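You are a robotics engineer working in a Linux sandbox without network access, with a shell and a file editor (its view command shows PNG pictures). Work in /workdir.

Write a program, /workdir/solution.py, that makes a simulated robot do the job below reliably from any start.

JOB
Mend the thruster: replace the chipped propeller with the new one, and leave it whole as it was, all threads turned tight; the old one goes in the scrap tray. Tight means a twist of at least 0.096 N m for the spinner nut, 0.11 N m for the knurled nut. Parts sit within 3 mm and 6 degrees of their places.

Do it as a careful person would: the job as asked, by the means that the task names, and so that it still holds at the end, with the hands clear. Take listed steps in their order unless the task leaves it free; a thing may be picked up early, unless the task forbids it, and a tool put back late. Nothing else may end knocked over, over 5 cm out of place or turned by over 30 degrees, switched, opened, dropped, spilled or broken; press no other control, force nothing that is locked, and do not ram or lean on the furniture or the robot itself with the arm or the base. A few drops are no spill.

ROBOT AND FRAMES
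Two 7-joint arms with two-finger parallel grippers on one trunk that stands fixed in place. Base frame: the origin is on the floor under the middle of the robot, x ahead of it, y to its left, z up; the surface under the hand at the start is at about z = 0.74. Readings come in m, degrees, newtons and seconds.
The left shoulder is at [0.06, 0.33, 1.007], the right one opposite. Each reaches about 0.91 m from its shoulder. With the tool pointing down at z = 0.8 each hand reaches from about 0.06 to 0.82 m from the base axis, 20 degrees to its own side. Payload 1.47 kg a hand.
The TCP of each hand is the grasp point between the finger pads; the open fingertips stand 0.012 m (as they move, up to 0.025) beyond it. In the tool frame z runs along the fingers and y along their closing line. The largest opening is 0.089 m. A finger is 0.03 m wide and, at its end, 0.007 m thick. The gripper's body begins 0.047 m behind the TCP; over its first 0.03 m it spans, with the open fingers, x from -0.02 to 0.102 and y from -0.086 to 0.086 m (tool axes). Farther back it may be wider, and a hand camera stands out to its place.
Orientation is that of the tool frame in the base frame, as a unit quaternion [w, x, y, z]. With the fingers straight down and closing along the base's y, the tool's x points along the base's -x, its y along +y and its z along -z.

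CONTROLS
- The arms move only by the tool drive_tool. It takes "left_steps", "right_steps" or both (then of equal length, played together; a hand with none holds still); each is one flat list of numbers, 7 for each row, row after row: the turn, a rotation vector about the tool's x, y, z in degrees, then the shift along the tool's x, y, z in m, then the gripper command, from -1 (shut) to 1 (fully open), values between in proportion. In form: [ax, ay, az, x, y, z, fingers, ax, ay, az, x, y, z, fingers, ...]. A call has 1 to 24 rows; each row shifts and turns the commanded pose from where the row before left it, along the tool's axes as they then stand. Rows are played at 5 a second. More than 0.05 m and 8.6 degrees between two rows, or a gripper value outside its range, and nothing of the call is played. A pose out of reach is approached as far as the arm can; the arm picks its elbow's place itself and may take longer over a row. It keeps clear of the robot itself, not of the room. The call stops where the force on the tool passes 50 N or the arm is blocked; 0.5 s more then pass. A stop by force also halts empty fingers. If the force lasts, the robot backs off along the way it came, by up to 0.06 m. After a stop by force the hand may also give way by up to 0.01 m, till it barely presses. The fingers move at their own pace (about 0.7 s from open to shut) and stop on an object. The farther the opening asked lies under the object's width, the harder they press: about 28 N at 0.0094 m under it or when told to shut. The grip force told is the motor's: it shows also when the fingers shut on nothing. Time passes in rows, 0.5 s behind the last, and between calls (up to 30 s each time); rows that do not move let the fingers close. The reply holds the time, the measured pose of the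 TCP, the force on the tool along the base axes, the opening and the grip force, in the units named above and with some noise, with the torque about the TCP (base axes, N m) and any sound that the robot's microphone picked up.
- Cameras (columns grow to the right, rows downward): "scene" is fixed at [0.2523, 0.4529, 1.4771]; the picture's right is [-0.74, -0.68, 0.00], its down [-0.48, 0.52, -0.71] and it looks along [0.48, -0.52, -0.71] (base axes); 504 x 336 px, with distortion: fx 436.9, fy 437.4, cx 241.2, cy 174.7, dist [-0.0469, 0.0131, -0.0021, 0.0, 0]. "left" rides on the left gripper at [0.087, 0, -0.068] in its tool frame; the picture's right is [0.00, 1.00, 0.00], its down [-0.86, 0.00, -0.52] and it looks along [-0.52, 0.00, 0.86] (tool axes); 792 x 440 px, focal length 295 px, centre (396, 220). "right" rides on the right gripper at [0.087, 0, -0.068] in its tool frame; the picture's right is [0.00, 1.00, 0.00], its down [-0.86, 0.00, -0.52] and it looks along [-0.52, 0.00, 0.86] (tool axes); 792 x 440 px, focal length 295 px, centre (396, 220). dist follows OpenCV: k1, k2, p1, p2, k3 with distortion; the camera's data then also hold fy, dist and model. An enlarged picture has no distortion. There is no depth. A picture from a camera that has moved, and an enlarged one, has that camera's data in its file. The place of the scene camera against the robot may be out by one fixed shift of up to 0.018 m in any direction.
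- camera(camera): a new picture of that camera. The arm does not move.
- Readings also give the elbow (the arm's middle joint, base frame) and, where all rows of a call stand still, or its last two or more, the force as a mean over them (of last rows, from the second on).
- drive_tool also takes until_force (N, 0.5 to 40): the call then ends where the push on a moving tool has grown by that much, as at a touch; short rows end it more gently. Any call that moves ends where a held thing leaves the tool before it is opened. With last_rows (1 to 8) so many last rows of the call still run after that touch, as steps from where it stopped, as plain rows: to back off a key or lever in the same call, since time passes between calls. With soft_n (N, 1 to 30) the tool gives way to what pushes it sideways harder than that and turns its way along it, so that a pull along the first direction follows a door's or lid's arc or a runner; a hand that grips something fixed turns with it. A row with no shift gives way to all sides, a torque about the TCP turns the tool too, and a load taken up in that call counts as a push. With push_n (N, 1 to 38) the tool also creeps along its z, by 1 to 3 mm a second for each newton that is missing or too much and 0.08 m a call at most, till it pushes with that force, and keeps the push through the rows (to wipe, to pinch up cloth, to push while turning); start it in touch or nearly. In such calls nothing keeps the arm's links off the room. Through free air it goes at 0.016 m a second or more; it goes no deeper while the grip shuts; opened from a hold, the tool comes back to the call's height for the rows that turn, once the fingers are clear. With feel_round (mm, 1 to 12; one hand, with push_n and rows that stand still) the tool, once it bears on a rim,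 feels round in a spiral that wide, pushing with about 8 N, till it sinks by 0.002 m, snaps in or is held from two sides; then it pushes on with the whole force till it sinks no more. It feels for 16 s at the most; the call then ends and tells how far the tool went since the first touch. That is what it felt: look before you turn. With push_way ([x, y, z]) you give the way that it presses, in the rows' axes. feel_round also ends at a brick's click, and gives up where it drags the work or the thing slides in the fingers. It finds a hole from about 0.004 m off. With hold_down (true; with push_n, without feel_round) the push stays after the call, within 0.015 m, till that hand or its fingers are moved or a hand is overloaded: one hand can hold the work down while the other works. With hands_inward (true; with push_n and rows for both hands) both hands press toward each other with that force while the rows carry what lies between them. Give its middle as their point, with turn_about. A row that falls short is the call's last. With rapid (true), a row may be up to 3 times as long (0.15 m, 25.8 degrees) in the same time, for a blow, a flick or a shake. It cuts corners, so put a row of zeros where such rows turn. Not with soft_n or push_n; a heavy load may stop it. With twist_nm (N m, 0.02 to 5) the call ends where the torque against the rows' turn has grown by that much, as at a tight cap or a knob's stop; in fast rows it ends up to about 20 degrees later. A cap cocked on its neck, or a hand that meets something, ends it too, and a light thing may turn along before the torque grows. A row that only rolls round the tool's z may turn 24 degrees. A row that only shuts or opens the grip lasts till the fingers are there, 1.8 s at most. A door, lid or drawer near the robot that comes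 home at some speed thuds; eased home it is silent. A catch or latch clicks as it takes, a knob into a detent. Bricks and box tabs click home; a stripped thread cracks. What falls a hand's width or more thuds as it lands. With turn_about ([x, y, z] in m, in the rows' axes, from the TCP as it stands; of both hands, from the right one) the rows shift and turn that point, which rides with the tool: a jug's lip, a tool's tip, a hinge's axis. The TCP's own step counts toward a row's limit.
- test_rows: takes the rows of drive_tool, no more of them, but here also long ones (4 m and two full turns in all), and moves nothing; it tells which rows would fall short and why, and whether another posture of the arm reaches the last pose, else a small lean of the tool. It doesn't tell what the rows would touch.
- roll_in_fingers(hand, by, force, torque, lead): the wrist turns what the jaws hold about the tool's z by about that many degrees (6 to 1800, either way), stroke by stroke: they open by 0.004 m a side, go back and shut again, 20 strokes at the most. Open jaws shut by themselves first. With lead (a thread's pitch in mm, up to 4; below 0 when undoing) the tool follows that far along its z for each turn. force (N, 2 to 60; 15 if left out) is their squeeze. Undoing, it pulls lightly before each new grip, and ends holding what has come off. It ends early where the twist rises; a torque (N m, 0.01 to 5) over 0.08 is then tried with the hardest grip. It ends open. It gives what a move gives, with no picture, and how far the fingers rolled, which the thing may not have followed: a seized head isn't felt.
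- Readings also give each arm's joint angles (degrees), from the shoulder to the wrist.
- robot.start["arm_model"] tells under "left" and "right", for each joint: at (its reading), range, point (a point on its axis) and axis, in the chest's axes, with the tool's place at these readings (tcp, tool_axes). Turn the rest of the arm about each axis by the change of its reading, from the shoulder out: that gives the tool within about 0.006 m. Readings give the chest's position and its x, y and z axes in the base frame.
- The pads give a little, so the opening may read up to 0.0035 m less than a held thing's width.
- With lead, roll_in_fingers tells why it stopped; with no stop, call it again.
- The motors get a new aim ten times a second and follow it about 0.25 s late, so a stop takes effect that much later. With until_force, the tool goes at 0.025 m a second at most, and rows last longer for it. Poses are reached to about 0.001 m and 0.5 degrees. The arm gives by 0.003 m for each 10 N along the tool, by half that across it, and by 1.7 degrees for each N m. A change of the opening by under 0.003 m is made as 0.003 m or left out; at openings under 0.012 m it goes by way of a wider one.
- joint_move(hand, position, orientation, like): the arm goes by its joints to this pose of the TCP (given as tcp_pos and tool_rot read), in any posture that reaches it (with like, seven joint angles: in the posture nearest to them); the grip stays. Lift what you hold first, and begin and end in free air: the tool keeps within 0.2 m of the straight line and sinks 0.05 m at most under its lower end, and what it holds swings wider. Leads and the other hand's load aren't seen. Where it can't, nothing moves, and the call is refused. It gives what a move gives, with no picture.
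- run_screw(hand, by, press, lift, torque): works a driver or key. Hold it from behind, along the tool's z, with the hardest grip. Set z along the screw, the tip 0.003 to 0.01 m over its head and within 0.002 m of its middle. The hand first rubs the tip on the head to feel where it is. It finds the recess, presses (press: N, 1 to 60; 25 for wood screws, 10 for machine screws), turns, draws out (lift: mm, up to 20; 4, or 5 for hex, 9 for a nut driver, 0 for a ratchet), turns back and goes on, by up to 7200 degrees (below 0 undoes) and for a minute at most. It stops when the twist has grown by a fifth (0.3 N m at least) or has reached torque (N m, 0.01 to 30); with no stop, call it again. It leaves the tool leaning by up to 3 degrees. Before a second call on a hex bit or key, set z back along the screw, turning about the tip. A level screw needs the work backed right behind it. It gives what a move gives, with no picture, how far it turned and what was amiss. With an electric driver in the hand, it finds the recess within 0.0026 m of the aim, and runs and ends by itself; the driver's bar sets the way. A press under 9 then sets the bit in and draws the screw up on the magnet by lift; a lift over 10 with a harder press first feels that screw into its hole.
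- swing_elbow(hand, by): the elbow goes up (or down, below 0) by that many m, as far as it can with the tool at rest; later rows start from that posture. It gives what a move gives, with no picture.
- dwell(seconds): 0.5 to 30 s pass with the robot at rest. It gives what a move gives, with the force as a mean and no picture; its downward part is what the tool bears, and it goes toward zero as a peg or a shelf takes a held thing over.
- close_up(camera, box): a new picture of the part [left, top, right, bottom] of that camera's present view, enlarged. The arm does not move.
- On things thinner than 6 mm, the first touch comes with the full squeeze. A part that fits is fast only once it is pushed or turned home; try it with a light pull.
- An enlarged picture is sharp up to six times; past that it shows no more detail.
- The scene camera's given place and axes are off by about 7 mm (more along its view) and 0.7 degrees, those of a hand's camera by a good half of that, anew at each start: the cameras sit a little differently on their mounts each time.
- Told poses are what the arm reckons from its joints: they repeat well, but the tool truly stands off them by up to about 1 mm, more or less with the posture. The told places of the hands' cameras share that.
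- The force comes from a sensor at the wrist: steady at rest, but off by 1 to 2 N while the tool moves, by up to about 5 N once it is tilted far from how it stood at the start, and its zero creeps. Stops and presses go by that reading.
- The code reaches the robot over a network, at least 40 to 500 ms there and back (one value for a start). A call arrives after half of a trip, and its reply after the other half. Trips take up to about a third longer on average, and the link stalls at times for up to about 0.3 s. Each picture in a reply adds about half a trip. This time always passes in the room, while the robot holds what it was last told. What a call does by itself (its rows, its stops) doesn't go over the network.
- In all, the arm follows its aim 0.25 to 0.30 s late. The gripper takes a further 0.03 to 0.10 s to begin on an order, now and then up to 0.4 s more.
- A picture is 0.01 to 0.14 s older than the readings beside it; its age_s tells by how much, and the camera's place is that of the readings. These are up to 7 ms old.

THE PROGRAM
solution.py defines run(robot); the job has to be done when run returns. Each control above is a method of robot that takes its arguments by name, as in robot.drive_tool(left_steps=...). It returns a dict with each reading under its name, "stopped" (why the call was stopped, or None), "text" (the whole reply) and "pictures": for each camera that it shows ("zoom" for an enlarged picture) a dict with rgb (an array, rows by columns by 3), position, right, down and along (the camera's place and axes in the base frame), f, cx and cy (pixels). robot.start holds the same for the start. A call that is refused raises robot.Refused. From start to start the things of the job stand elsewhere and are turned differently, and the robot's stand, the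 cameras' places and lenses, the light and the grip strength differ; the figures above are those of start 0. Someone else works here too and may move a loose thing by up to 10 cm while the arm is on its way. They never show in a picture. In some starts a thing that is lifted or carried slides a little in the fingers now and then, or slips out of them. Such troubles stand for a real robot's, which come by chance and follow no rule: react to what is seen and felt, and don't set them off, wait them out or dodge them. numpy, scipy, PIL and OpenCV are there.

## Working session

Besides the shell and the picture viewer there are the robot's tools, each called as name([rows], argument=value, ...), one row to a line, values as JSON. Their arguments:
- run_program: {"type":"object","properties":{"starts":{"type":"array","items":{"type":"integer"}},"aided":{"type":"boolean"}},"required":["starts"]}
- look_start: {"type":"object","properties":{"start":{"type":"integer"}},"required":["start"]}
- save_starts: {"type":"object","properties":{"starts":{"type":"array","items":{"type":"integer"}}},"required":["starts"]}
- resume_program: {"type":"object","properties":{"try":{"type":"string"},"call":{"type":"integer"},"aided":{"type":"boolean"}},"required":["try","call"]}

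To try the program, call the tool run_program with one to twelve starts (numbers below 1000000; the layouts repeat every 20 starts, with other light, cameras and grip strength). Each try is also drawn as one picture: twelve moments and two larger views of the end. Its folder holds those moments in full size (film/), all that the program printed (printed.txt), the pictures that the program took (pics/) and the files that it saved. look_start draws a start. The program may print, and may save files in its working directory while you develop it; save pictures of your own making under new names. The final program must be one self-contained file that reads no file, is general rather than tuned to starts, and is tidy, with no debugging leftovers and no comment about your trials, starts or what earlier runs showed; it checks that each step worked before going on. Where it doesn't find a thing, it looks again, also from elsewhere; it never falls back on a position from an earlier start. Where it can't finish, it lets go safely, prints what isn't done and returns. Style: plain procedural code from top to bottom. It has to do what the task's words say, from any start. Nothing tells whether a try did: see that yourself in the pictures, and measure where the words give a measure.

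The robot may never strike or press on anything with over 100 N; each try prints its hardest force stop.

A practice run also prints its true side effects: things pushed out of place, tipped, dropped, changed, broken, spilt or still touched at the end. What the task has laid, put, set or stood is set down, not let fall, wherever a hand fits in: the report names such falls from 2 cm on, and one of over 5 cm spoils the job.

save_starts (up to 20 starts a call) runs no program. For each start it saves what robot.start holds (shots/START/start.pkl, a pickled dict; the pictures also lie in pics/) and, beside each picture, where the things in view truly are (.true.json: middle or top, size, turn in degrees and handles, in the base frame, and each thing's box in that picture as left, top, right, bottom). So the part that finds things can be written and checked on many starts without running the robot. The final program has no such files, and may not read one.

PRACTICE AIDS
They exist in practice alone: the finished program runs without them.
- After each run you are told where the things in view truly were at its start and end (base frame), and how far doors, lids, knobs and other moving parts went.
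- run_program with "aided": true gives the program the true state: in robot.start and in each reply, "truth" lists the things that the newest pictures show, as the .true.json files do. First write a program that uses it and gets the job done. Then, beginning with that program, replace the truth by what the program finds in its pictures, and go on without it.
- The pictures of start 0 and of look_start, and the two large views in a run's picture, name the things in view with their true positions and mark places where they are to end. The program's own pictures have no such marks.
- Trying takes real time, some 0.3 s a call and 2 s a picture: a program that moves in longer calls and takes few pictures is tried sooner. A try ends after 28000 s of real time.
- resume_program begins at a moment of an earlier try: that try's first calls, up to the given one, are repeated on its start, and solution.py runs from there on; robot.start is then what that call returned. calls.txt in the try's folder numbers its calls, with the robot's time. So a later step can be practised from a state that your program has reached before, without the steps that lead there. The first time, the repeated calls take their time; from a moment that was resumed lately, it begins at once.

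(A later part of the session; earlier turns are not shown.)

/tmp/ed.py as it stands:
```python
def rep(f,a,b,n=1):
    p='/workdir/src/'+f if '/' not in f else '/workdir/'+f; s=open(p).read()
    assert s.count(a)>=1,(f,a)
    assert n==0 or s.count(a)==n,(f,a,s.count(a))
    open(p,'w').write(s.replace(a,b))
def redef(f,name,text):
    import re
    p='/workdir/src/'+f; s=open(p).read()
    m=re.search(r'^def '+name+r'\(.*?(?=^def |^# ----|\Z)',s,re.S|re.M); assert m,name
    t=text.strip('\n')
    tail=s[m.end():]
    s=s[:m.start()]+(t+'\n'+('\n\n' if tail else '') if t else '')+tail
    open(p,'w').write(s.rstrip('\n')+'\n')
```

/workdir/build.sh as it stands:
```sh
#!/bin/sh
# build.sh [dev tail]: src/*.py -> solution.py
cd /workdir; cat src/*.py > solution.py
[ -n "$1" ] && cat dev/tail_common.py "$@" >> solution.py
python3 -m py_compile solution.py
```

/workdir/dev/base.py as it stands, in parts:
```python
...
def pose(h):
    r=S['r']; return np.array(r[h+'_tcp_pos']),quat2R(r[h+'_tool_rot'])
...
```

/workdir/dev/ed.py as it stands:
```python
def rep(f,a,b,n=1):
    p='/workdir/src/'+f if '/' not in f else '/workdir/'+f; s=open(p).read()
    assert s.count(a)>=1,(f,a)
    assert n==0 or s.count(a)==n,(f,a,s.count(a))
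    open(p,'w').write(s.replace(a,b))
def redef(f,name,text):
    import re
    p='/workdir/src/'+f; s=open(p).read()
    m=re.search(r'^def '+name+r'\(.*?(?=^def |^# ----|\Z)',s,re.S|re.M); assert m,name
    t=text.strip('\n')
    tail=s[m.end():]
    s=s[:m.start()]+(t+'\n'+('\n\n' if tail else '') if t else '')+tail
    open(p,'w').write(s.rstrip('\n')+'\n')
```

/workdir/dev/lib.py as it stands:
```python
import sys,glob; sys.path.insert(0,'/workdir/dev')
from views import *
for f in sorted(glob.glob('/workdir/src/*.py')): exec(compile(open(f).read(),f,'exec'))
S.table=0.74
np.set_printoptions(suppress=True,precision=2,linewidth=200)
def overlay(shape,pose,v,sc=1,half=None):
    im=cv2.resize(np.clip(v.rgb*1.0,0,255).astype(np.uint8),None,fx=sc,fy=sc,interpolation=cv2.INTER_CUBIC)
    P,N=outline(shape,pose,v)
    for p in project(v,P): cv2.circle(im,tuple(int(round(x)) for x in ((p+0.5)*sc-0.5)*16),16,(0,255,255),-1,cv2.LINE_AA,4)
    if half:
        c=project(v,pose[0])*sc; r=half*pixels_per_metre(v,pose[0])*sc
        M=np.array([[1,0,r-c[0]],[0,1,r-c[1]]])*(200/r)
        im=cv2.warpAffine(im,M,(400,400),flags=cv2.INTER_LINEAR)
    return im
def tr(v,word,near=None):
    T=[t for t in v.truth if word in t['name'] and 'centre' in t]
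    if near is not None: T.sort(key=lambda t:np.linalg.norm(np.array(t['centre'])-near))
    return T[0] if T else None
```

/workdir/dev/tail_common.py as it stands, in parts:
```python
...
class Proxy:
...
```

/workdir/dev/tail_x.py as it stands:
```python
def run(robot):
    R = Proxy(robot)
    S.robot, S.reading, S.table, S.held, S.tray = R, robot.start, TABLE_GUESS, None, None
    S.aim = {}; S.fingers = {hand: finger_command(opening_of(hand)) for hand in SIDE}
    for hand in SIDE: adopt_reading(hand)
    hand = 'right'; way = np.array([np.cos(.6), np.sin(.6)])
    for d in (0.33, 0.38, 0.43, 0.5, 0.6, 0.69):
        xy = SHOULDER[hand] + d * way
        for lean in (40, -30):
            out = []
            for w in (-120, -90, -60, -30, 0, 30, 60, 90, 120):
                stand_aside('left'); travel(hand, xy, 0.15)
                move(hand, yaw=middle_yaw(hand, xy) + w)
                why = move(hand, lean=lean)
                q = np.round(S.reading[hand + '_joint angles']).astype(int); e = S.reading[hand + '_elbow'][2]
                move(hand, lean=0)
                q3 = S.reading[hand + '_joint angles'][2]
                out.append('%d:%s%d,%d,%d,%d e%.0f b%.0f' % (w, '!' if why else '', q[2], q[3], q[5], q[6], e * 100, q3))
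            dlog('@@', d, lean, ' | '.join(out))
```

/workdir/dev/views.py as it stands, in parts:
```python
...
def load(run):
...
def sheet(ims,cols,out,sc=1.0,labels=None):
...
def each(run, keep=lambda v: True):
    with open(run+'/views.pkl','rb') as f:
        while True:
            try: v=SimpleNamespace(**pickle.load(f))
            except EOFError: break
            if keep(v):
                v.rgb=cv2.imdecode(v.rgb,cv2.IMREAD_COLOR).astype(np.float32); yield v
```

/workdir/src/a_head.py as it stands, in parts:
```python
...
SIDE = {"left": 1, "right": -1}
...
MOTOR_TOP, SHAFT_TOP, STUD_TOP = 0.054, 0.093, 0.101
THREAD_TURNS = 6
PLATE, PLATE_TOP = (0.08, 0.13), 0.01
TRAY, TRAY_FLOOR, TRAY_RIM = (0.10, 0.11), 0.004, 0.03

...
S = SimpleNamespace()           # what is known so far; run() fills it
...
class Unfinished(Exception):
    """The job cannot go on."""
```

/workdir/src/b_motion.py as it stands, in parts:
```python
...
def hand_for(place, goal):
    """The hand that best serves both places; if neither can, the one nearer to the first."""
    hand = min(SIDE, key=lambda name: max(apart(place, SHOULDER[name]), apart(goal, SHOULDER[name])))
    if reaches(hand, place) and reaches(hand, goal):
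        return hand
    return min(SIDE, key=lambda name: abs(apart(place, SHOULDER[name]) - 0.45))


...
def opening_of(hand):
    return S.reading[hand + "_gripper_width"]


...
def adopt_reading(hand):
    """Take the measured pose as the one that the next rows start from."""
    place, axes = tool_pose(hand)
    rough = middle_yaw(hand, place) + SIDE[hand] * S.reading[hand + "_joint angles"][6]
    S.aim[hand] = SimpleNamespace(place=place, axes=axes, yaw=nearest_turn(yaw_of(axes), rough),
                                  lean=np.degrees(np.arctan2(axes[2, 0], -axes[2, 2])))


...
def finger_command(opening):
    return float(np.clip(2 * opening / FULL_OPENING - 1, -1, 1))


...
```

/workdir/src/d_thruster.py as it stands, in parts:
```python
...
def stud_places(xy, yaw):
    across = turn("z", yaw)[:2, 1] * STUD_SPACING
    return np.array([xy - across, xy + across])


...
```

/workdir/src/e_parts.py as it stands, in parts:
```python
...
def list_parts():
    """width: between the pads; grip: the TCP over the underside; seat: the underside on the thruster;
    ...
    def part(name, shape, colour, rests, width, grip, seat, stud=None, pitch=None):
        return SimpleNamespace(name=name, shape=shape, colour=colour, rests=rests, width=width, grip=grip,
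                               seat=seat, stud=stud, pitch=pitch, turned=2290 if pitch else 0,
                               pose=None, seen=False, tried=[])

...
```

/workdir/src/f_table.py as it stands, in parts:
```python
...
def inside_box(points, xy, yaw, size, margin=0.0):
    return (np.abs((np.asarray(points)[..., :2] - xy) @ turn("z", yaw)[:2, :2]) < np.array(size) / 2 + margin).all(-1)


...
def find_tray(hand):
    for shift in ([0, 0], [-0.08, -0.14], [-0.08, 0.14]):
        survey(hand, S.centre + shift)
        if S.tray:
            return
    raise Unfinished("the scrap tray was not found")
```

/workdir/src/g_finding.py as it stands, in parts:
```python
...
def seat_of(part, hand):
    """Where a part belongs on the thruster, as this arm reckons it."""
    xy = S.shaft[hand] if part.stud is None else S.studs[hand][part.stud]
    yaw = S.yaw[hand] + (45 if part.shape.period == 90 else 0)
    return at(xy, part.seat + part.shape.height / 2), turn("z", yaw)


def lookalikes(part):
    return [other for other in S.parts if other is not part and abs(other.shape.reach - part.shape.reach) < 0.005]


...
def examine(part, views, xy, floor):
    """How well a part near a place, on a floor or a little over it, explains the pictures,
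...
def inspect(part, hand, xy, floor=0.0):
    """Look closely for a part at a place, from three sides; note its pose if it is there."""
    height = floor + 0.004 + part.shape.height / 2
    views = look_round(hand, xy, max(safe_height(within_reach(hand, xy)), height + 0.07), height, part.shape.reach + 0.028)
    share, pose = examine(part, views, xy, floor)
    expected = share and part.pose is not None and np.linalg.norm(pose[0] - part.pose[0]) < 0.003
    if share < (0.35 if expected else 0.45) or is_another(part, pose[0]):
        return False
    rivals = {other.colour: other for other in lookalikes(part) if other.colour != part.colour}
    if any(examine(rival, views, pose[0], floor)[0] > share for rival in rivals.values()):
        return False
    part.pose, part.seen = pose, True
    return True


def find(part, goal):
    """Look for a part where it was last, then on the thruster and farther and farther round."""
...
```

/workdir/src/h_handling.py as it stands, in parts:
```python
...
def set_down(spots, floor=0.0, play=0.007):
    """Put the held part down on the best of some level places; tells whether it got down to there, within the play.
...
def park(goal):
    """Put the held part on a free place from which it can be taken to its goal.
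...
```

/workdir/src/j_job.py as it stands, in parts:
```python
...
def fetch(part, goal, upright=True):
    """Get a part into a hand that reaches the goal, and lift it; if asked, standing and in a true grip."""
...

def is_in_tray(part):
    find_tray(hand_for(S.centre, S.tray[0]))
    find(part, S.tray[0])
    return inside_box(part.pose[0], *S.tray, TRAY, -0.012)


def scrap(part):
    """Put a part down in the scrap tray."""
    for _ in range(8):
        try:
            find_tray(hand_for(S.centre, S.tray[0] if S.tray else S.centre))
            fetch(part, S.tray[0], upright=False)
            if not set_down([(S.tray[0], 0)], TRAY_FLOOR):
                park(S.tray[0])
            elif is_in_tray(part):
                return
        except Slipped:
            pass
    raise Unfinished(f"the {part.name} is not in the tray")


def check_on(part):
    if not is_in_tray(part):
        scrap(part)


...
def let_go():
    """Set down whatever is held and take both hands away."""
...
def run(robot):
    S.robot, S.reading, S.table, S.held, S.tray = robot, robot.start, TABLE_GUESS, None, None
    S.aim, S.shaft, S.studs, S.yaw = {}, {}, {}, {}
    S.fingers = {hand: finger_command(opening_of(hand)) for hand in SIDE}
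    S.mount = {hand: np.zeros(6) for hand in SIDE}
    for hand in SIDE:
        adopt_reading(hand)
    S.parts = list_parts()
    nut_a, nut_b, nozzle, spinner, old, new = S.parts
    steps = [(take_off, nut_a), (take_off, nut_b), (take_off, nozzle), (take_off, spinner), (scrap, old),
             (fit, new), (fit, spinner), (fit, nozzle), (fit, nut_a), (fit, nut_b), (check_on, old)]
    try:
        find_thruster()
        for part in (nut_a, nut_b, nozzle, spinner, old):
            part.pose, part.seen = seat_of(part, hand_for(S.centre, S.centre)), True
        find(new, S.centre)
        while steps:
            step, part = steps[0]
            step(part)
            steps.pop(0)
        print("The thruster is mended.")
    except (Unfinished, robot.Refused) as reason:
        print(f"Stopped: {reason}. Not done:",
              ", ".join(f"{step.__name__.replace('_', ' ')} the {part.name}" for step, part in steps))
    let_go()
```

```bash
cd /workdir && echo == 103; python3 dev/tr.py runs/019_start103 t630-800 14; echo == 105; python3 dev/tr.py runs/019_start105 t1075-1500 22; echo == 108; python3 dev/tr.py runs/019_start108 t600-800 14; echo == 109; python3 dev/tr.py runs/019_start109 t700-1500 34
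```

```text
== 103
grasp True #360
   g 476 -140 784 wr-75 l-0 w13.9 c0.01
@@ dropped chipped propeller [0.4773, -0.1118, 0.8966]
set_down RAISED Slipped() #364
(1 x no) SEEN 0.58 439 -165 757 t122 err 0 1 -0 t123
   g 441 -167 778 wr-90 l-27 w35.3 c0.77 R grasp True #413
   g 442 -147 781 wr-106 l0 w35.7 c0.63 set_down True #420
SEEN 0.53 445 -155 756 t123 err 1 -0 -1 t123
SEEN 0.69 582 63 754 t0 err -0 -0 1 t0
   g 582 63 781 wr-45 l0 w14.8 c0.01
== 105
   g 502 -111 785 wr-15 l0 w14.1 c0.01
@@ dropped chipped propeller [0.5051, -0.1005, 0.8409]
set_down RAISED Slipped() #521
(1 x no) SEEN 0.52 543 -133 758 t124 err 0 1 1 t123
   g 543 -133 770 wr-34 l0 w37.8 c1.44 grasp False #569
SEEN 0.55 543 -133 758 t123 err -1 -0 1 t123
   g 542 -132 771 wr30 l0 w32.8 c1.46 R grasp False #585
SEEN 0.55 544 -133 758 t124 err 0 -0 0 t123
   g 542 -134 770 wr-90 l0 w33.4 c1.47 R grasp False #601
SEEN 0.56 544 -133 759 t123 err -0 0 2 t123
   g 546 -131 780 wr-0 l-27 w34.3 c1.39 R grasp True #618
   g 504 -106 784 wr-91 l0 w31.2 c0.01
@@ dropped chipped propeller [0.4998, -0.1166, 0.8249]
set_down RAISED Slipped() #622
SEEN 0.56 530 -121 758 t123 err -0 -0 1 t123
   g 525 -116 770 wr-91 l0 w38.6 c0.84 R grasp True #651
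   g 517 -95 769 wr-91 l0 w39.6 c0.84 set_down True #657
SEEN 0.56 522 -93 758 t123 err -0 0 2 t123
SEEN 0.67 376 115 754 t0 err 0 0 1 t0
   g 376 115 781 wr0 l0 w14.8 c0.00 grasp True #698 put_on True height 56.0 #707
SEEN 0.61 535 30 810 t0 err 0 0 1 t0
is_seated True #716
== 108
grasp True #359
   g 552 -138 784 wr0 l-0 w14.0 c0.00
@@ dropped chipped propeller [0.5462, -0.0909, 0.8726]
set_down RAISED Slipped() #363
SEEN 0.61 543 -73 754 t0 err -1 -0 1 t0
   g 543 -66 781 wr-121 l0 w14.8 c0.04 grasp True #392
@@ dropped chipped propeller [0.5436, -0.0664, 0.857]
lift RAISED Slipped() #395
SEEN 0.62 543 -73 754 t0 err -0 -0 1 t0
   g 539 -67 786 wr-91 l0 w14.8 c0.08 grasp True #424
   g 555 -146 789 wr-106 l0 w14.8 c0.00 set_down True #434
SEEN 0.63 556 -154 758 t0 err -0 -1 1 t0
SEEN 0.67 450 101 754 t1 err -1 -1 0 t0
   g 450 101 780 wr-120 l0 w14.8 c0.00
== 109
   g 530 -147 784 wr45 l0 w14.1 c0.01
@@ dropped chipped propeller [0.4975, -0.055, 0.8947]
set_down RAISED Slipped() #418
(1 x no) SEEN 0.54 619 -67 755 t122 err 0 -1 2 t123
   g 611 -63 771 wr-31 l20 w34.4 c0.03 R grasp True #505
   g 529 -150 781 wr-90 l0 w34.3 c0.36
@@ dropped chipped propeller [0.5664, -0.1124, 0.8216]
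set_down RAISED Slipped() #510
(1 x no) SEEN 0.64 571 -59 754 t1 err -1 -2 2 t0
   g 571 -59 782 wr30 l0 w14.8 c0.05 grasp True #557
   g 530 -154 786 wr45 l-0 w14.7 c0.01
@@ dropped chipped propeller [0.5369, -0.1376, 0.8267]
set_down RAISED Slipped() #561
SEEN 0.55 541 -124 758 t124 err -0 -1 2 t123
   g 541 -124 770 wr11 l0 w38.2 c1.41 grasp False #591
SEEN 0.54 541 -123 759 t125 err 0 -1 2 t123
   g 540 -124 771 wr-75 l0 w31.2 c1.39 R grasp False #606
SEEN 0.55 543 -122 758 t124 err -0 -1 1 t123
   g 549 -118 770 wr10 l0 w38.6 c1.42 grasp False #622
SEEN 0.55 543 -122 758 t124 err -0 -1 1 t123
   g 541 -122 771 wr60 l0 w33.1 c1.42 R grasp False #638
SEEN 0.56 543 -122 758 t123 err 0 -1 1 t123
   g 544 -128 775 wr91 l40 w32.4 c1.43 R grasp False #655
SEEN 0.57 543 -120 759 t122 err -1 -2 2 t123
   g 549 -129 776 wr-74 l-27 w30.5 c1.42 R grasp False #673
SEEN 0.54 545 -120 758 t125 err -0 -1 2 t123
   g 544 -110 775 wr59 l-27 w33.0 c1.45 R grasp False #691
SEEN 0.56 545 -120 758 t121 err -0 -1 1 t123
   g 536 -122 779 wr-30 l20 w36.4 c1.46 R grasp False #709
SEEN 0.59 546 -121 759 t122 err -1 -2 2 t123
   g 540 -110 780 wr-91 l40 w32.1 c1.40 R grasp False #724
SEEN 0.54 547 -120 758 t125 err -0 -1 1 t123
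   g 555 -124 778 wr-29 l-15 w37.3 c1.54 R grasp False #742
SEEN 0.55 547 -120 758 t124 err -0 -1 1 t123
```

```bash
cd /workdir && for n in 591 606 622 638; do awk -v n=$n '{if(match($0,/#[0-9]+ /)){k=substr($0,RSTART+1,RLENGTH-2)+0; if(k>=n-4&&k<=n-1)print}}' runs/019_start109/log.txt | sed 's/  */ /g; s/ q \[[^]]*\]//; s/ Mz [^ ]*//' | cut -c1-120; done; grep -E 'survey ->' runs/019_start109/log.txt | tail -2 | cut -c1-100; echo 103;  awk '{if(match($0,/#[0-9]+ /)){k=substr($0,RSTART+1,RLENGTH-2)+0; if(k>=409&&k<=420)print}}' runs/019_start103/log.txt | sed 's/  */ /g; s/ q \[[^]]*\]//; s/ Mz [^ ]*//' | cut -c1-120;  grep -E 'survey ->' runs/019_start103/log.txt | cut -c1-70; python3 - <<'E'
exec(open('/workdir/dev/lib.py').read())
V=[v for v in each('runs/019_start109',lambda v:v.caller=='inspect' and 915<v.t<1000)][:3]+[v for v in each('runs/019_start103',lambda v:v.caller=='inspect' and 640<v.t<720)][-3:]
sheet([v.rgb for v in V],3,'/tmp/a.png',0.5,[v.n for v in V])
E
```

```text
 #587 955.1 drive r n17 [ 541. -123.8 811.4] y-146.3 l0.0 r-0.1 F [0.0, 0.6, 0.3] w 0.0537 0.0 
 #589 958.3 drive r n11 [ 541.2 -123.7 791.8] y-146.3 l0.1 r-0.2 F [-0.1, 0.1, 0.5] w 0.0537 0.0 STOP 7 (right hand): th
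 #590 960.0 drive r n5 [ 539.9 -123.9 810.5] y-146.3 l0.1 r-0.1 F [0.1, 0.3, -0.4] w 0.0537 0.0 
 #602 987.4 drive r n16 [ 540.7 -124.3 810.5] y127.8 l0.0 r0.0 F [0.0, 0.1, 0.0] w 0.0475 0.1 
 #604 991.1 drive r n11 [ 540.4 -124.4 784.9] y128.4 l-0.0 r-0.1 F [-0.4, -0.4, 1.1] w 0.0475 0.0 STOP 10 (right hand): 
 #605 993.1 drive r n7 [ 540.2 -123.5 811.4] y128.4 l0.1 r-0.0 F [0.1, 0.1, -0.1] w 0.0475 0.0 
 #618 1022.3 drive r n17 [ 548.3 -118.9 810.4] y-146.5 l-0.3 r-0.2 F [0.1, 0.6, -0.2] w 0.0548 0.1 
 #620 1025.7 drive r n12 [ 548.7 -118.8 791.7] y-147.0 l0.1 r-0.1 F [-0.4, -0.2, 1.0] w 0.0548 0.0 STOP 8 (right hand): 
 #621 1027.3 drive r n5 [ 549.6 -117.6 810.6] y-147.0 l-0.3 r0.3 F [0.2, 0.0, 0.5] w 0.0548 0.0 
 #634 1057.8 drive r n17 [ 541.5 -122. 811.6] y-96.9 l-0.2 r0.1 F [0.1, 0.2, 0.4] w 0.0488 0.1 
 #636 1061.0 drive r n11 [ 541.2 -122. 792.7] y-96.9 l-0.3 r0.0 F [0.0, -0.2, 0.9] w 0.0488 0.7 STOP 7 (right hand): the
 #637 1062.7 drive r n5 [ 541.3 -121.7 810.4] y-96.3 l0.2 r-0.0 F [0.3, -0.3, 0.1] w 0.0488 0.1 
<  survey -> None tray [[ 530.2 -152.9],114] cpu 1.1
<  survey -> None tray [[ 533.2 -149.9],117] cpu 1.1
103
 #409 709.9 drive r n4 [ 448.4 -183.5 889.5] y113.7 l-27.0 r0.1 F [0.1, 0.2, -0.9] w 0.0508 0.1 
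 #410 713.8 drive r n16 [ 448.4 -184.5 814.1] y113.7 l-27.0 r0.1 F [-0.2, 0.3, -0.9] w 0.0508 0.0 
 #412 718.0 drive r n11 [ 440.8 -167.1 778.2] y113.7 l-27.0 r0.1 F [-0.4, 0.4, -0.5] w 0.0508 0.0 
 #413 719.1 drive r n1 [ 441.3 -167.3 778.2] y113.3 l-27.1 r0.1 F [-0.2, 0.2, -0.5] w 0.0357 28.5 
 #414 721.7 drive r n9 [ 441.2 -168. 818.5] y113.3 l-27.1 r0.1 F [0.0, 0.2, -1.3] w 0.0357 28.0 
 #415 723.6 drive r n4 [ 437.1 -158.9 822.3] y113.4 l0.1 r0.1 F [-0.4, -0.3, -0.9] w 0.0357 28.0 
 #416 724.8 drive r n2 [ 442.4 -147.7 822. ] y99.7 l0.0 r0.0 F [0.1, -0.8, -0.9] w 0.0357 27.6 
 #417 726.7 drive r n6 [ 442.3 -147.6 796.4] y99.8 l0.1 r0.1 F [0.0, -0.4, -0.8] w 0.0357 27.8 
 #418 729.3 drive r n16 [ 442.4 -147.3 781.6] y99.8 l0.0 r0.0 F [0.0, -0.4, -0.2] w 0.0357 28.2 STOP 9 (right hand): the
 #419 730.4 drive r n1 [ 442.4 -147.3 781.6] y99.8 l0.0 r0.0 F [-0.1, -0.4, -0.3] w 0.0521 0.1 
 #420 732.7 drive r n7 [ 442.3 -147.5 889.5] y99.7 l-0.2 r-0.0 F [-0.1, -0.4, -0.7] w 0.0521 0.0 
<survey -> None tray [[ 473.9 -140. ],84] cpu 1.3
<survey -> None tray [[ 476.2 -142.6],84] cpu 1.2
<  survey -> None tray [[ 476.2 -139.6],84] cpu 0.9
<  survey -> None tray [[ 443.2 -154.6],96] cpu 1.0
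<  survey -> None tray [[ 443.2 -154.6],96] cpu 1.1
<  survey -> None tray [[ 443.2 -151.6],96] cpu 1.0
```

View /tmp/a.png

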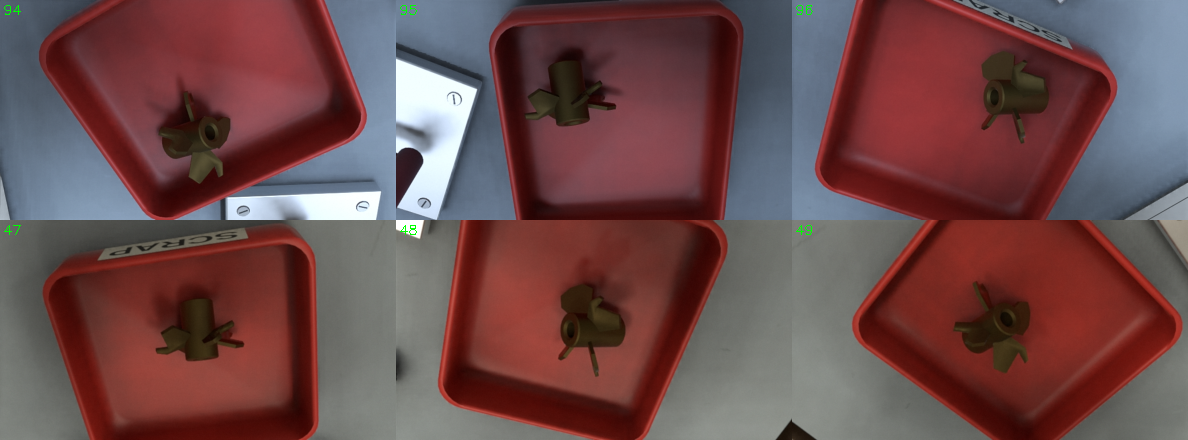

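```bash
cd /workdir && python3 - <<'E'
exec(open('dev/ed.py').read())
rep('g_finding.py','''    rivals = {other.colour: other for other in lookalikes(part) if other.colour != part.colour}
    if any(examine(rival, views, pose[0], floor)[0] > share for rival in rivals.values()):
        return False
''','''    for rival in {other.colour: other for other in lookalikes(part) if other.colour != part.colour}.values():
        rival_share, rival_pose = examine(rival, views, pose[0], floor)
        if rival_share > share and np.linalg.norm(rival_pose[0] - pose[0]) < 0.012:
            return False
''')
exec(open('/workdir/dev/lib.py').read())
V=list(each('runs/019_start103',lambda v:v.caller=='inspect' and v.t<800))
m={v.hand:v.mount.tolist() for v in V}; v=V[-1]
open('dev/tail_x.py','w').write(f'''
def run(robot):
    robot = Proxy(robot)
    S.robot, S.reading, S.table, S.held, S.tray = robot, robot.start, {v.table}, None, None
    S.aim, S.centre, S.heading = {{}}, np.array({v.centre_xy.tolist()}), {v.heading}
    S.shaft = {{h: S.centre for h in SIDE}}; S.studs = {{h: stud_places(S.centre, S.heading) for h in SIDE}}; S.yaw = {{h: S.heading for h in SIDE}}
    S.fingers = {{hand: finger_command(opening_of(hand)) for hand in SIDE}}
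    S.mount = {{h: np.array(x) for h, x in {m}.items()}}
    for hand in SIDE: adopt_reading(hand)
    S.parts = list_parts(); old = S.parts[4]; old.pose = (np.array([0.445, -0.155, 0.756]), np.eye(3))
    find_tray("right"); fetch(old, S.tray[0], upright=False); park(S.tray[0]); old.seen = False; scrap(old); let_go()
''')
print(m.keys())
E
./build.sh dev/tail_x.py; sed -n '418,422p' runs/019_start103/calls.txt | cut -c1-100
```

```text
dict_keys(['left', 'right'])
418 729.3 s drive_tool
419 730.4 s drive_tool
420 732.7 s drive_tool
421 734.5 s drive_tool
422 737.2 s drive_tool
```

resume_program(try="019_start103", call=420, aided=true)

```text
start 103: the program ran to its end; ended at 916 s after 99 calls; force stops 0; side effects: nd prop old was dropped, not set down; picture: runs/020_start103/film.png
truly, at the start (base frame, m): new propeller middle [0.582, 0.063, 0.753], turned -25.0 degrees; propeller nozzle middle [0.485, -0.02, 0.808], turned -90.0 degrees; spinner nut middle [0.485, -0.02, 0.834], turned -90.0 degrees; knurled nut middle [0.485, 0.026, 0.836], turned -90.0 degrees; knurled nut middle [0.485, -0.066, 0.836], turned -90.0 degrees; chipped propeller middle [0.485, -0.02, 0.809], turned -90.0 degrees; scrap top [0.476, -0.142, 0.744], turned -6.0 degrees; scrap tray middle [0.476, -0.142, 0.755], turned -6.0 degrees; cell tester middle [0.441, -0.362, 0.772], turned -76.0 degrees; receiver battery middle [0.509, -0.362, 0.768], turned -104.0 degrees; grease pot middle [0.373, -0.362, 0.763], turned -83.0 degrees; shaft oiler middle [0.305, -0.362, 0.781], turned -97.0 degrees; spares case middle [0.577, -0.362, 0.763], turned -90.0 degrees; green plug middle [0.361, 0.331, 0.746], turned -179.0 degrees; leaflet middle [0.746,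 -0.057, 0.873], turned -88.0 degrees; blue plug middle [0.481, 0.341, 0.746], turned -179.0 degrees
truly, at the end (base frame, m): new propeller middle [0.582, 0.063, 0.753], turned -25.0 degrees; propeller nozzle middle [0.347, 0.124, 0.758], turned -122.0 degrees; spinner nut middle [0.371, 0.02, 0.752], turned 70.0 degrees; knurled nut middle [0.447, 0.076, 0.749], turned 34.0 degrees; knurled nut middle [0.371, -0.076, 0.749], turned 107.0 degrees; chipped propeller middle [0.439, -0.155, 0.757], turned 110.0 degrees; scrap top [0.443, -0.154, 0.744], turned 6.0 degrees; shaft oiler middle [0.305, -0.362, 0.781], turned -97.0 degrees; grease pot middle [0.373, -0.362, 0.763], turned -83.0 degrees; yellow plug middle [0.301, 0.398, 0.747], turned -179.0 degrees; cell tester middle [0.441, -0.362, 0.772], turned -76.0 degrees; green plug middle [0.361, 0.331, 0.746], turned -179.0 degrees; red plug middle [0.419, 0.488, 0.747], turned -1.0 degrees; receiver battery middle [0.509, -0.362, 0.768], turned -104.0 degrees; blue plug middle [0.481, 0.341, 0.746], turned -179.0 degrees; pond caddy middle [0.395, -0.562, 0.755], turned -90.0 degrees
```

```bash
cd /workdir && python3 - <<'E'
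exec(open('dev/ed.py').read())
redef('j_job.py','is_in_tray','')
redef('j_job.py','check_on','')
redef('j_job.py','scrap','''def scrap(part):
    """Put a part down in the scrap tray, till it is seen to lie there."""
    for _ in range(8):
        try:
            find_tray(hand_for(S.centre, S.tray[0] if S.tray else S.centre))
            find(part, S.tray[0])
            if inside_box(part.pose[0], *S.tray, TRAY, -0.012):
                return
            fetch(part, S.tray[0], upright=False)
            if not set_down([(S.tray[0], 0)], TRAY_FLOOR):
                park(S.tray[0])
        except Slipped:
            pass
    raise Unfinished(f"the {part.name} is not in the tray")
''')
rep('j_job.py','(check_on, old)]','(scrap, old)]')
rep('j_job.py','''        print(f"Stopped: {reason}. Not done:",
              ", ".join(f"{step.__name__.replace('_', ' ')} the {part.name}" for step, part in steps))
''','''        undone = [f"{step.__name__.replace('_', ' ')} the {part.name}" for step, part in steps[:-1] or steps]
        print(f"Stopped: {reason}. Not done: {', '.join(undone)}.")
''')
E
for r in runs/018_* runs/019_*; do echo -n "$(basename $r) "; awk '/is_seated\(new prop/{f=1} f&&/<.*examine/{print; f=0}' $r/log.txt | sed 's/.*tilt [0-9.]* yaw \([-0-9.]*\) | err.* yaw \([-0-9.]*\).*/\1 \2/' | awk '{m=($1+360)%90-45; t=($2+405)%90-45; printf "meas %.1f true %.0f; ", m, t}'; python3 - $r <<'E'
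import sys,pickle
f=open(sys.argv[1]+'/views.pkl','rb'); L=[]
while True:
    try: d=pickle.load(f)
    except EOFError: break
    for t in d['truth']:
        if t['name']=='new propeller' and abs(t['centre'][2]-0.809)<0.0015:
            y=(t['yaw']+45)%90-45
            if not L or L[-1][0]!=y: L.append((y,int(d['t'])))
print(L)
E
done
```

```text
018_start100 meas -0.9 true 1; [(1.0, 893)]
018_start101 []
018_start102 meas -0.4 true 1; [(1.0, 1029)]
018_start103 []
018_start104 []
018_start105 []
018_start106 meas -0.5 true 1; [(1.0, 761)]
018_start107 []
018_start108 meas -9.3 true -8; meas -0.7 true 1; [(-8.0, 819), (1.0, 878)]
018_start109 []
019_start100 meas -4.2 true -2; meas -0.1 true 2; [(-2.0, 1020), (2.0, 1087)]
019_start101 meas -2.7 true -1; [(-1.0, 1274)]
019_start103 meas 3.0 true 5; [(5.0, 934)]
019_start104 meas 0.2 true 2; [(2.0, 1632)]
019_start105 meas 0.1 true 2; [(2.0, 1491)]
019_start107 meas 0.0 true 1; [(1.0, 2121)]
019_start108 meas -3.5 true -2; [(-2.0, 832)]
019_start109 []
019_start110 meas -0.4 true 1; [(1.0, 1173)]
019_start111 meas -0.6 true 1; [(1.0, 884)]
```

```bash
cd /workdir && sed -i 's/yaw = S.yaw\[hand\] + (45 if part.shape.period == 90 else 0)/yaw = S.yaw[hand] + (BLADE_YAW if part.shape.period == 90 else 0)/' src/g_finding.py && python3 - <<'E'
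exec(open('dev/ed.py').read())
rep('a_head.py','THREAD_TURNS = 6\n','THREAD_TURNS = 6\nBLADE_YAW = 43.5                # of the propeller, against the studs\n')
E
for a in "100 t1830-2200" "101 t300-780" "101 t1750-2900" "104 t390-900"; do set -- $a; echo "== $a"; python3 dev/tr.py runs/019_start$1 $2 60 | grep -vE 'RAISED' | sed 's/ #[0-9]*//g; s/ err [-0-9 ]* t/ t/; s/grasp /g/; s/set_down /sd/; s/True/+/g; s/False/-/g' | cut -c1-100 | tr '\n' ';' | sed 's/  */ /g'; echo; done
```

```text
== 100 t1830-2200
@@ dropped nozzle [0.4797, 0.045, 0.8997];(1 x no) SEEN 0.75 447 52 759 t0 t0; g 441 43 767 wr91 l40 w58.1 c0.02 R g-;SEEN 0.74 450 77 759 t0 t0; g 443 78 772 wr30 l20 w57.6 c0.01 R g+; g 371 112 771 wr31 l20 w57.7 c0.00 sd+;SEEN 0.76 379 112 758 t0 t0; g 379 112 780 wr-7 l0 w58.0 c0.00 g+ put_on + height 50.0;SEEN 0.61 536 29 809 t0 t0;is_seated +;SEEN 0.80 436 -94 750 t1 t0; g 436 -94 770 wr-45 l0 w22.0 c0.00 g+ put_on + height 90.8;
== 101 t300-780
 g 436 -243 769 wr-15 l0 w20.5 c0.00;@@ dropped knurled nut [0.4711, -0.2162, 0.8631];(14 x no) SEEN 0.69 407 -82 751 t90 t90;
== 101 t1750-2900
g+;@@ dropped knurled nut [0.4614, -0.2163, 0.8445];(4 x no) SEEN 0.67 485 -332 752 t90 t90; g 478 -332 767 wr0 l0 w26.6 c0.08 R g+; g 447 -266 767 wr-91 l0 w25.9 c0.00 sd+;SEEN 0.72 448 -274 751 t91 t90; g 448 -274 766 wr1 l0 w21.8 c0.00 g+; g 448 -274 767 wr90 l0 w20.5 c0.00 sd+;SEEN 0.70 446 -272 751 t90 t90; g 447 -278 770 wr91 l40 w21.8 c0.00 g+; g 432 -227 770 wr88 l-30 w20.5 c0.00 sd+;SEEN 0.78 435 -238 751 t1 t0; g 435 -238 770 wr-135 l0 w22.0 c0.00 g+;@@ dropped knurled nut [0.5345, -0.1662, 0.8903];(2 x no) SEEN 0.71 514 -212 752 t90 t90; g 514 -212 767 wr-97 l0 w21.8 c0.28 g+; g 413 -135 769 wr-77 l50 w20.5 c0.00 sd+;SEEN 0.71 429 -155 751 t90 t90; g 424 -150 766 wr-73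 l0 w21.8 c0.17 g+; g 428 -228 769 wr-77 l50 w20.8 c0.00 sd+;SEEN 0.69 432 -259 750 t88 t90; g 432 -259 766 wr-79 l0 w21.8 c0.00 g+; g 430 -232 769 wr-77 l50 w20.5 c0.00 sd+;SEEN 0.68 442 -255 751 t91 t90; g 446 -261 766 wr-67 l0 w21.8 c0.00 g+; g 416 -139 769 wr-76 l50 w20.5 c0.00 sd+;SEEN 0.69 431 -157 751 t89 t90; g 430 -160 770 wr45 l20 w26.2 c0.00 R g+; g 451 -299 770 wr89 l0 w25.7 c0.01 sd+;SEEN 0.69 450 -307 751 t90 t90; g 450 -307 766 wr-27 l0 w21.8 c0.00 g+; g 413 -135 769 wr-77 l50 w20.8 c0.00 sd+;SEEN 0.68 429 -156 751 t88 t90; g 427 -156 770 wr-30 l20 w27.1 c0.00 R g+; g 423 -181 772 wr-89 l0 w26.5 c0.01 sd+;SEEN 0.69 419 -176 751 t90 t90; g 419 -176 766 wr-138 l0 w21.8 c0.00 g+; g 413 -136 769 wr-77 l50 w20.5 c0.00 sd+;SEEN 0.72 431 -156 751 t88 t90; g 431 -159 770 wr-120 l-27 w27.1 c0.01 R g+; g 451 -297 771 wr-91 l0 w26.5 c0.01 sd+;SEEN 0.67 451 -309 751 t90 t90; g 457 -313 766 wr-39 l0 w21.8 c0.02 g+; g 416 -139 769 wr-76 l50 w20.0 c0.00 sd+;SEEN 0.72 431 -156 750 t89 t90; g 434 -159 770 wr120 l-27 w24.2 c0.00 R g+; g 426 -188 770 wr92 l0 w20.8 c0.01 sd+;SEEN 0.70 418 -171 751 t90 t90; g 420 -177 770 wr90 l40 w21.8 c0.00 g+; g 432 -228 770 wr88 l-30 w20.5 c0.00 sd+;SEEN 0.79 435 -240 751 t0 t0; g 431 -234 770 wr-76 l0 w22.0 c0.00 g+ put_on + height 90.6 screw_down + turned [2187, 0, 0, 2191;SEEN 0.73 535 -166 837 t1 t0;is_seated +;SEEN 0.79 468 64 752 t2 t0; g 468 64 770 wr0 l0 w22.0 c0.00 g+;
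== 104 t390-900
@@ dropped nozzle [0.4835, 0.0818, 0.8983];SEEN 0.59 484 81 809 t0 t0; g 484 81 830 wr-19 l0 w58.0 c0.01 g+;@@ dropped nozzle [0.4843, 0.0813, 0.8977];(2 x no) unseen 0.27 484 64 782 t37 t0;SEEN 0.68 484 78 797 t0 t0; g 484 78 801 wr-45 l0 w57.7 c0.00 R g+;@@ dropped nozzle [0.4839, 0.0784, 0.8809];(2 x no) unseen 0.28 476 89 783 t39 t8;(2 x no) SEEN 0.67 487 81 797 t8 t8; g 490 80 819 wr-40 l-3 w58.0 c0.01 g+ lift -;(1 x no) unseen 0.25 497 93 783 t37 t0;unseen 0.26 484 68 782 t26 t0;
```

```bash
cd /workdir && cat build.sh && wc -l src/*.py && cat src/a_head.py src/b_motion.py
```

```text
#!/bin/sh
# build.sh [dev tail]: src/*.py -> solution.py
cd /workdir; cat src/*.py > solution.py
[ -n "$1" ] && cat dev/tail_common.py "$@" >> solution.py
python3 -m py_compile solution.py
   52 src/a_head.py
  230 src/b_motion.py
  117 src/c_camera.py
   95 src/d_thruster.py
  209 src/e_parts.py
  218 src/f_table.py
  143 src/g_finding.py
  259 src/h_handling.py
   71 src/i_threads.py
  131 src/j_job.py
 1525 total
"""Replace the thruster's chipped propeller and build the thruster up again.

Lengths are in metres, angles in degrees, places in the base frame, heights over the
table. A part's pose is its middle and its axes, with z along its bore.
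"""
from functools import cache
from types import SimpleNamespace

import cv2
import numpy as np
from scipy import ndimage
from scipy.optimize import least_squares
from scipy.spatial.transform import Rotation

# The robot.
SIDE = {"left": 1, "right": -1}
SHOULDER = {"left": np.array([0.06, 0.33]), "right": np.array([0.06, -0.33])}
REACH = (0.24, 0.71)            # from the shoulder, with the tool upright
WRIST_RANGE = 135               # how far the last joint is used, either way
LEAN_RANGE = (-30, 40)          # how far the hand can lean just over the table
ROW_TIME = 0.2
FULL_OPENING, FINGER_HALF = 0.089, 0.015
CAMERA_PLACE = np.array([0.0865, 0.0, -0.068])
CAMERA_AXES = np.array([[0, 1, 0], [-0.8555, 0, -0.5178], [-0.5178, 0, 0.8555]]).T
FOCAL, PICTURE = 295.4, np.array([792, 440])
TABLE_GUESS = 0.74

# The thruster and the tray.
STUD_SPACING = 0.046            # from the shaft
NOZZLE_TOP, NUT_TOP = 0.087, 0.106
MOTOR_TOP, SHAFT_TOP, STUD_TOP = 0.054, 0.093, 0.101
THREAD_TURNS = 6
BLADE_YAW = 43.5                # of the propeller, against the studs
PLATE, PLATE_TOP = (0.08, 0.13), 0.01
TRAY, TRAY_FLOOR, TRAY_RIM = (0.10, 0.11), 0.004, 0.03

LOW = 0.045                     # a part at this height passes over the tray and loose parts,
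OVER = 0.12                     # at this one over the thruster;
CLEAR = 0.15                    # so does an empty hand with its TCP here,
HIGH = 0.3                      # and here it has room to swing.
TIGHT = 0.2                     # N m; well over what the job asks
MAP_HALF, MAP_STEP, MAP_LAYER = 0.45, 0.003, 0.002

S = SimpleNamespace()           # what is known so far; run() fills it


class Slipped(Exception):
    """The held part has left the fingers."""


class Unfinished(Exception):
    """The job cannot go on."""


# ---------------------------------------------------------------- moving

def turn(axis, degrees):
    return Rotation.from_euler(axis, degrees, degrees=True).as_matrix()


def tool_axes(yaw, lean=0.0):
    """Fingers down, turned by yaw; a lean over 0 lifts the camera's side."""
    return turn("z", yaw) @ turn("y", lean) @ np.diag([-1.0, 1.0, -1.0])


def yaw_of(axes):
    return np.degrees(np.arctan2(-axes[0, 1], axes[1, 1]))


def tilt_of(axes):
    return np.degrees(np.arccos(np.clip(axes[2, 2], -1, 1)))


def nearest_turn(angle, near, period=360):
    return near + (angle - near + period / 2) % period - period / 2


def apart(a, b):
    """The level distance between places."""
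    return np.linalg.norm(np.asarray(a)[..., :2] - np.asarray(b)[..., :2], axis=-1)


def at(xy, height):
    """The point that lies that high over the table."""
    return np.array([xy[0], xy[1], S.table + height])


def tip_length(opening):
    """How far the fingertips stand beyond the TCP."""
    return np.interp(opening, [0.02, 0.03, 0.045, 0.06, 0.075, 0.089],
                     [0.0247, 0.0245, 0.0229, 0.0205, 0.0167, 0.0117])


def opening_for(width):
    return width + (0.016 if width > 0.03 else 0.012)


def corner_depth(opening, lean):
    """How far the fingers' lowest corner lies under the TCP."""
    return tip_length(opening) * np.cos(np.radians(lean)) + FINGER_HALF * abs(np.sin(np.radians(lean)))


def middle_yaw(hand, xy):
    """The yaw at which the last joint is in the middle of its range."""
    way = np.asarray(xy)[:2] - SHOULDER[hand]
    return np.degrees(np.arctan2(way[1], way[0])) + 180 * SIDE[hand]


def wrist_yaws(hand, xy):
    return middle_yaw(hand, xy) + np.arange(-WRIST_RANGE, WRIST_RANGE + 1, 15)


def easy_yaw(hand, xy, wish=0.0):
    middle = middle_yaw(hand, xy)
    return np.clip(wish, middle - WRIST_RANGE, middle + WRIST_RANGE)


def reaches(hand, xy):
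    return REACH[0] <= apart(xy, SHOULDER[hand]) <= REACH[1]


def strain(hand, grip):
    """How hard a pose is for the arm. Leaning toward the shoulder straightens the wrist,
    and the elbow would have to swing round."""
    wrist = abs(grip.yaw - middle_yaw(hand, grip.place))
    reach = apart(grip.place - 0.27 * tool_axes(grip.yaw, grip.lean)[:, 2], SHOULDER[hand])
    beyond = max(wrist - WRIST_RANGE + 0.8 * max(grip.lean, 0), 0)
    inward = max(grip.lean * np.cos(np.radians(wrist)) - 18, 0)
    return 2e-4 * wrist + 0.02 * beyond + 0.03 * inward + 2 * (abs(grip.lean) > 10 and not 0.27 < reach < 0.7)


def within_reach(hand, xy):
    distance = apart(xy, SHOULDER[hand])
    return SHOULDER[hand] + (xy[:2] - SHOULDER[hand]) * np.clip(distance, 0.28, 0.66) / distance


def hand_for(place, goal):
    """The hand that best serves both places; if neither can, the one nearer to the first."""
    hand = min(SIDE, key=lambda name: max(apart(place, SHOULDER[name]), apart(goal, SHOULDER[name])))
    if reaches(hand, place) and reaches(hand, goal):
        return hand
    return min(SIDE, key=lambda name: abs(apart(place, SHOULDER[name]) - 0.45))


def command(name, **args):
    S.reading = getattr(S.robot, name)(**args)
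    if S.held and opening_of(S.held.hand) < 0.4 * S.held.width:
        held, S.held = S.held, None
        held.part.pose, held.part.seen = pose_in_hand(held), False
        adopt_reading(held.hand)
        raise Slipped
    return S.reading


def tool_pose(hand):
    w, x, y, z = S.reading[hand + "_tool_rot"]
    return np.array(S.reading[hand + "_tcp_pos"]), Rotation.from_quat([x, y, z, w]).as_matrix()


def pose_in_hand(held):
    place, axes = tool_pose(held.hand)
    return place + axes @ held.middle, axes @ held.axes


def opening_of(hand):
    return S.reading[hand + "_gripper_width"]


def swivel_of(hand):
    """How far the upper arm is turned about itself."""
    return abs(S.reading[hand + "_joint angles"][2])


def adopt_reading(hand):
    """Take the measured pose as the one that the next rows start from."""
    place, axes = tool_pose(hand)
    rough = middle_yaw(hand, place) + SIDE[hand] * S.reading[hand + "_joint angles"][6]
    S.aim[hand] = SimpleNamespace(place=place, axes=axes, yaw=nearest_turn(yaw_of(axes), rough),
                                  lean=np.degrees(np.arctan2(axes[2, 0], -axes[2, 2])))


def note_drift(hand):
    """Have the next move make up for where the arm has come to rest."""
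    place, axes = tool_pose(hand)
    aim = S.aim[hand]
    if np.linalg.norm(place - aim.place) > 0.0004:
        aim.place = place
    if Rotation.from_matrix(aim.axes.T @ axes).magnitude() > np.radians(0.35):
        aim.axes = axes


def settle(hand):
    command("dwell", seconds=0.5)
    note_drift(hand)


def finger_command(opening):
    return float(np.clip(2 * opening / FULL_OPENING - 1, -1, 1))


def set_fingers(hand, opening):
    S.fingers[hand] = finger_command(opening)
    command("drive_tool", **{hand + "_steps": [0, 0, 0, 0, 0, 0, S.fingers[hand]]})


def move(hand, place=None, yaw=None, lean=0.0, point=(0, 0, 0), via=(), speed=0.2, **guard):
    """Take a point that rides with the tool to a place, along straight lines.
    Returns why the move was stopped, or None."""
    aim = S.aim[hand]
    start, first_lean, row_turn = aim.place + aim.axes @ point, aim.lean, 7
    place = start if place is None else np.asarray(place, float)
    yaw = aim.yaw if yaw is None else yaw
    near_and_upright = np.linalg.norm(place - start) < 0.003 and lean == 0 and abs(aim.lean) < 2
    if near_and_upright and abs(yaw - aim.yaw) > row_turn and not np.any(point):
        start, first_lean, row_turn, speed = np.array([*place[:2], start[2]]), lean, 23, 0.004
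    corners = np.array([start, *via, place])
    run = np.cumsum([0, *np.linalg.norm(np.diff(corners, axis=0), axis=1)])
    count = int(np.ceil(max(1, run[-1] / (speed * ROW_TIME), np.hypot(yaw - aim.yaw, lean - first_lean) / row_turn)))
    rows, last, last_axes = [], aim.place, aim.axes
    for share in np.linspace(0, 1, count + 1):
        axes = tool_axes(aim.yaw + share * (yaw - aim.yaw), first_lean + share * (lean - first_lean))
        here = np.array([np.interp(share * run[-1], run, values) for values in corners.T]) - axes @ point
        row = [*Rotation.from_matrix(last_axes.T @ axes).as_rotvec(degrees=True), *last_axes.T @ (here - last)]
        if np.abs(row).max() > 1e-7:
            rows.append([round(float(value), 7) for value in row] + [S.fingers[hand]])
        last, last_axes = here, axes
    for first in range(0, len(rows), 24):
        reply = command("drive_tool", **{hand + "_steps": sum(rows[first:first + 24], [])}, **guard)
        why = reply["stopped"] or ("out of reach" if "out of reach" in reply["text"] else None)
        if why:
            adopt_reading(hand)
            if "left the tool" in why:
                settle(hand)
            return why
    S.aim[hand] = SimpleNamespace(place=last, axes=last_axes, yaw=yaw, lean=lean)
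    return None


def rise(hand, height, **how):
    """Go straight up until the TCP is at least that high."""
    aim = S.aim[hand]
    if aim.place[2] < S.table + height - 0.002:
        return move(hand, at(aim.place, height), lean=aim.lean, **how)
    return None


def travel(hand, xy, height):
    """Go over a place with the wrist in its middle, which keeps the shoulder from winding up."""
    move(hand, yaw=middle_yaw(hand, S.aim[hand].place))
    yaw = middle_yaw(hand, xy)
    move(hand, at(xy, height), yaw)
    if swivel_of(hand) > 20:
        rise(hand, HIGH)
        x, y, z, w = Rotation.from_matrix(tool_axes(yaw)).as_quat().tolist()
        try:
            command("joint_move", hand=hand, position=S.aim[hand].place.tolist(), orientation=[w, x, y, z],
                    like=[float(180 - SIDE[hand] * yaw), 10, 0, 95, 0, 75, 0])
        except S.robot.Refused:
            command("swing_elbow", hand=hand, by=0.2)
        adopt_reading(hand)
        move(hand, at(xy, height), yaw)


def stand_aside(hand):
    spot = [0.33, 0.40 * SIDE[hand]]
    if apart(S.aim[hand].place, spot) > 0.02:
        rise(hand, CLEAR)
        travel(hand, spot, HIGH)


def go_over(hand, xy, height, yaw, opening):
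    """Bring the empty hand over a place, by a way that clears everything."""
    stand_aside("left" if hand == "right" else "right")
    rise(hand, CLEAR)
    S.fingers[hand] = finger_command(opening)
    if apart(S.aim[hand].place, xy) > 0.06 or swivel_of(hand) > 60:
        travel(hand, xy, height)
    if np.linalg.norm(S.aim[hand].place - at(xy, height)) > 0.002:
        move(hand, at(xy, height))
    move(hand, at(xy, height), yaw)
    if opening_of(hand) < opening - 0.003 or opening_of(hand) > opening + 0.01:
        set_fingers(hand, opening)
```

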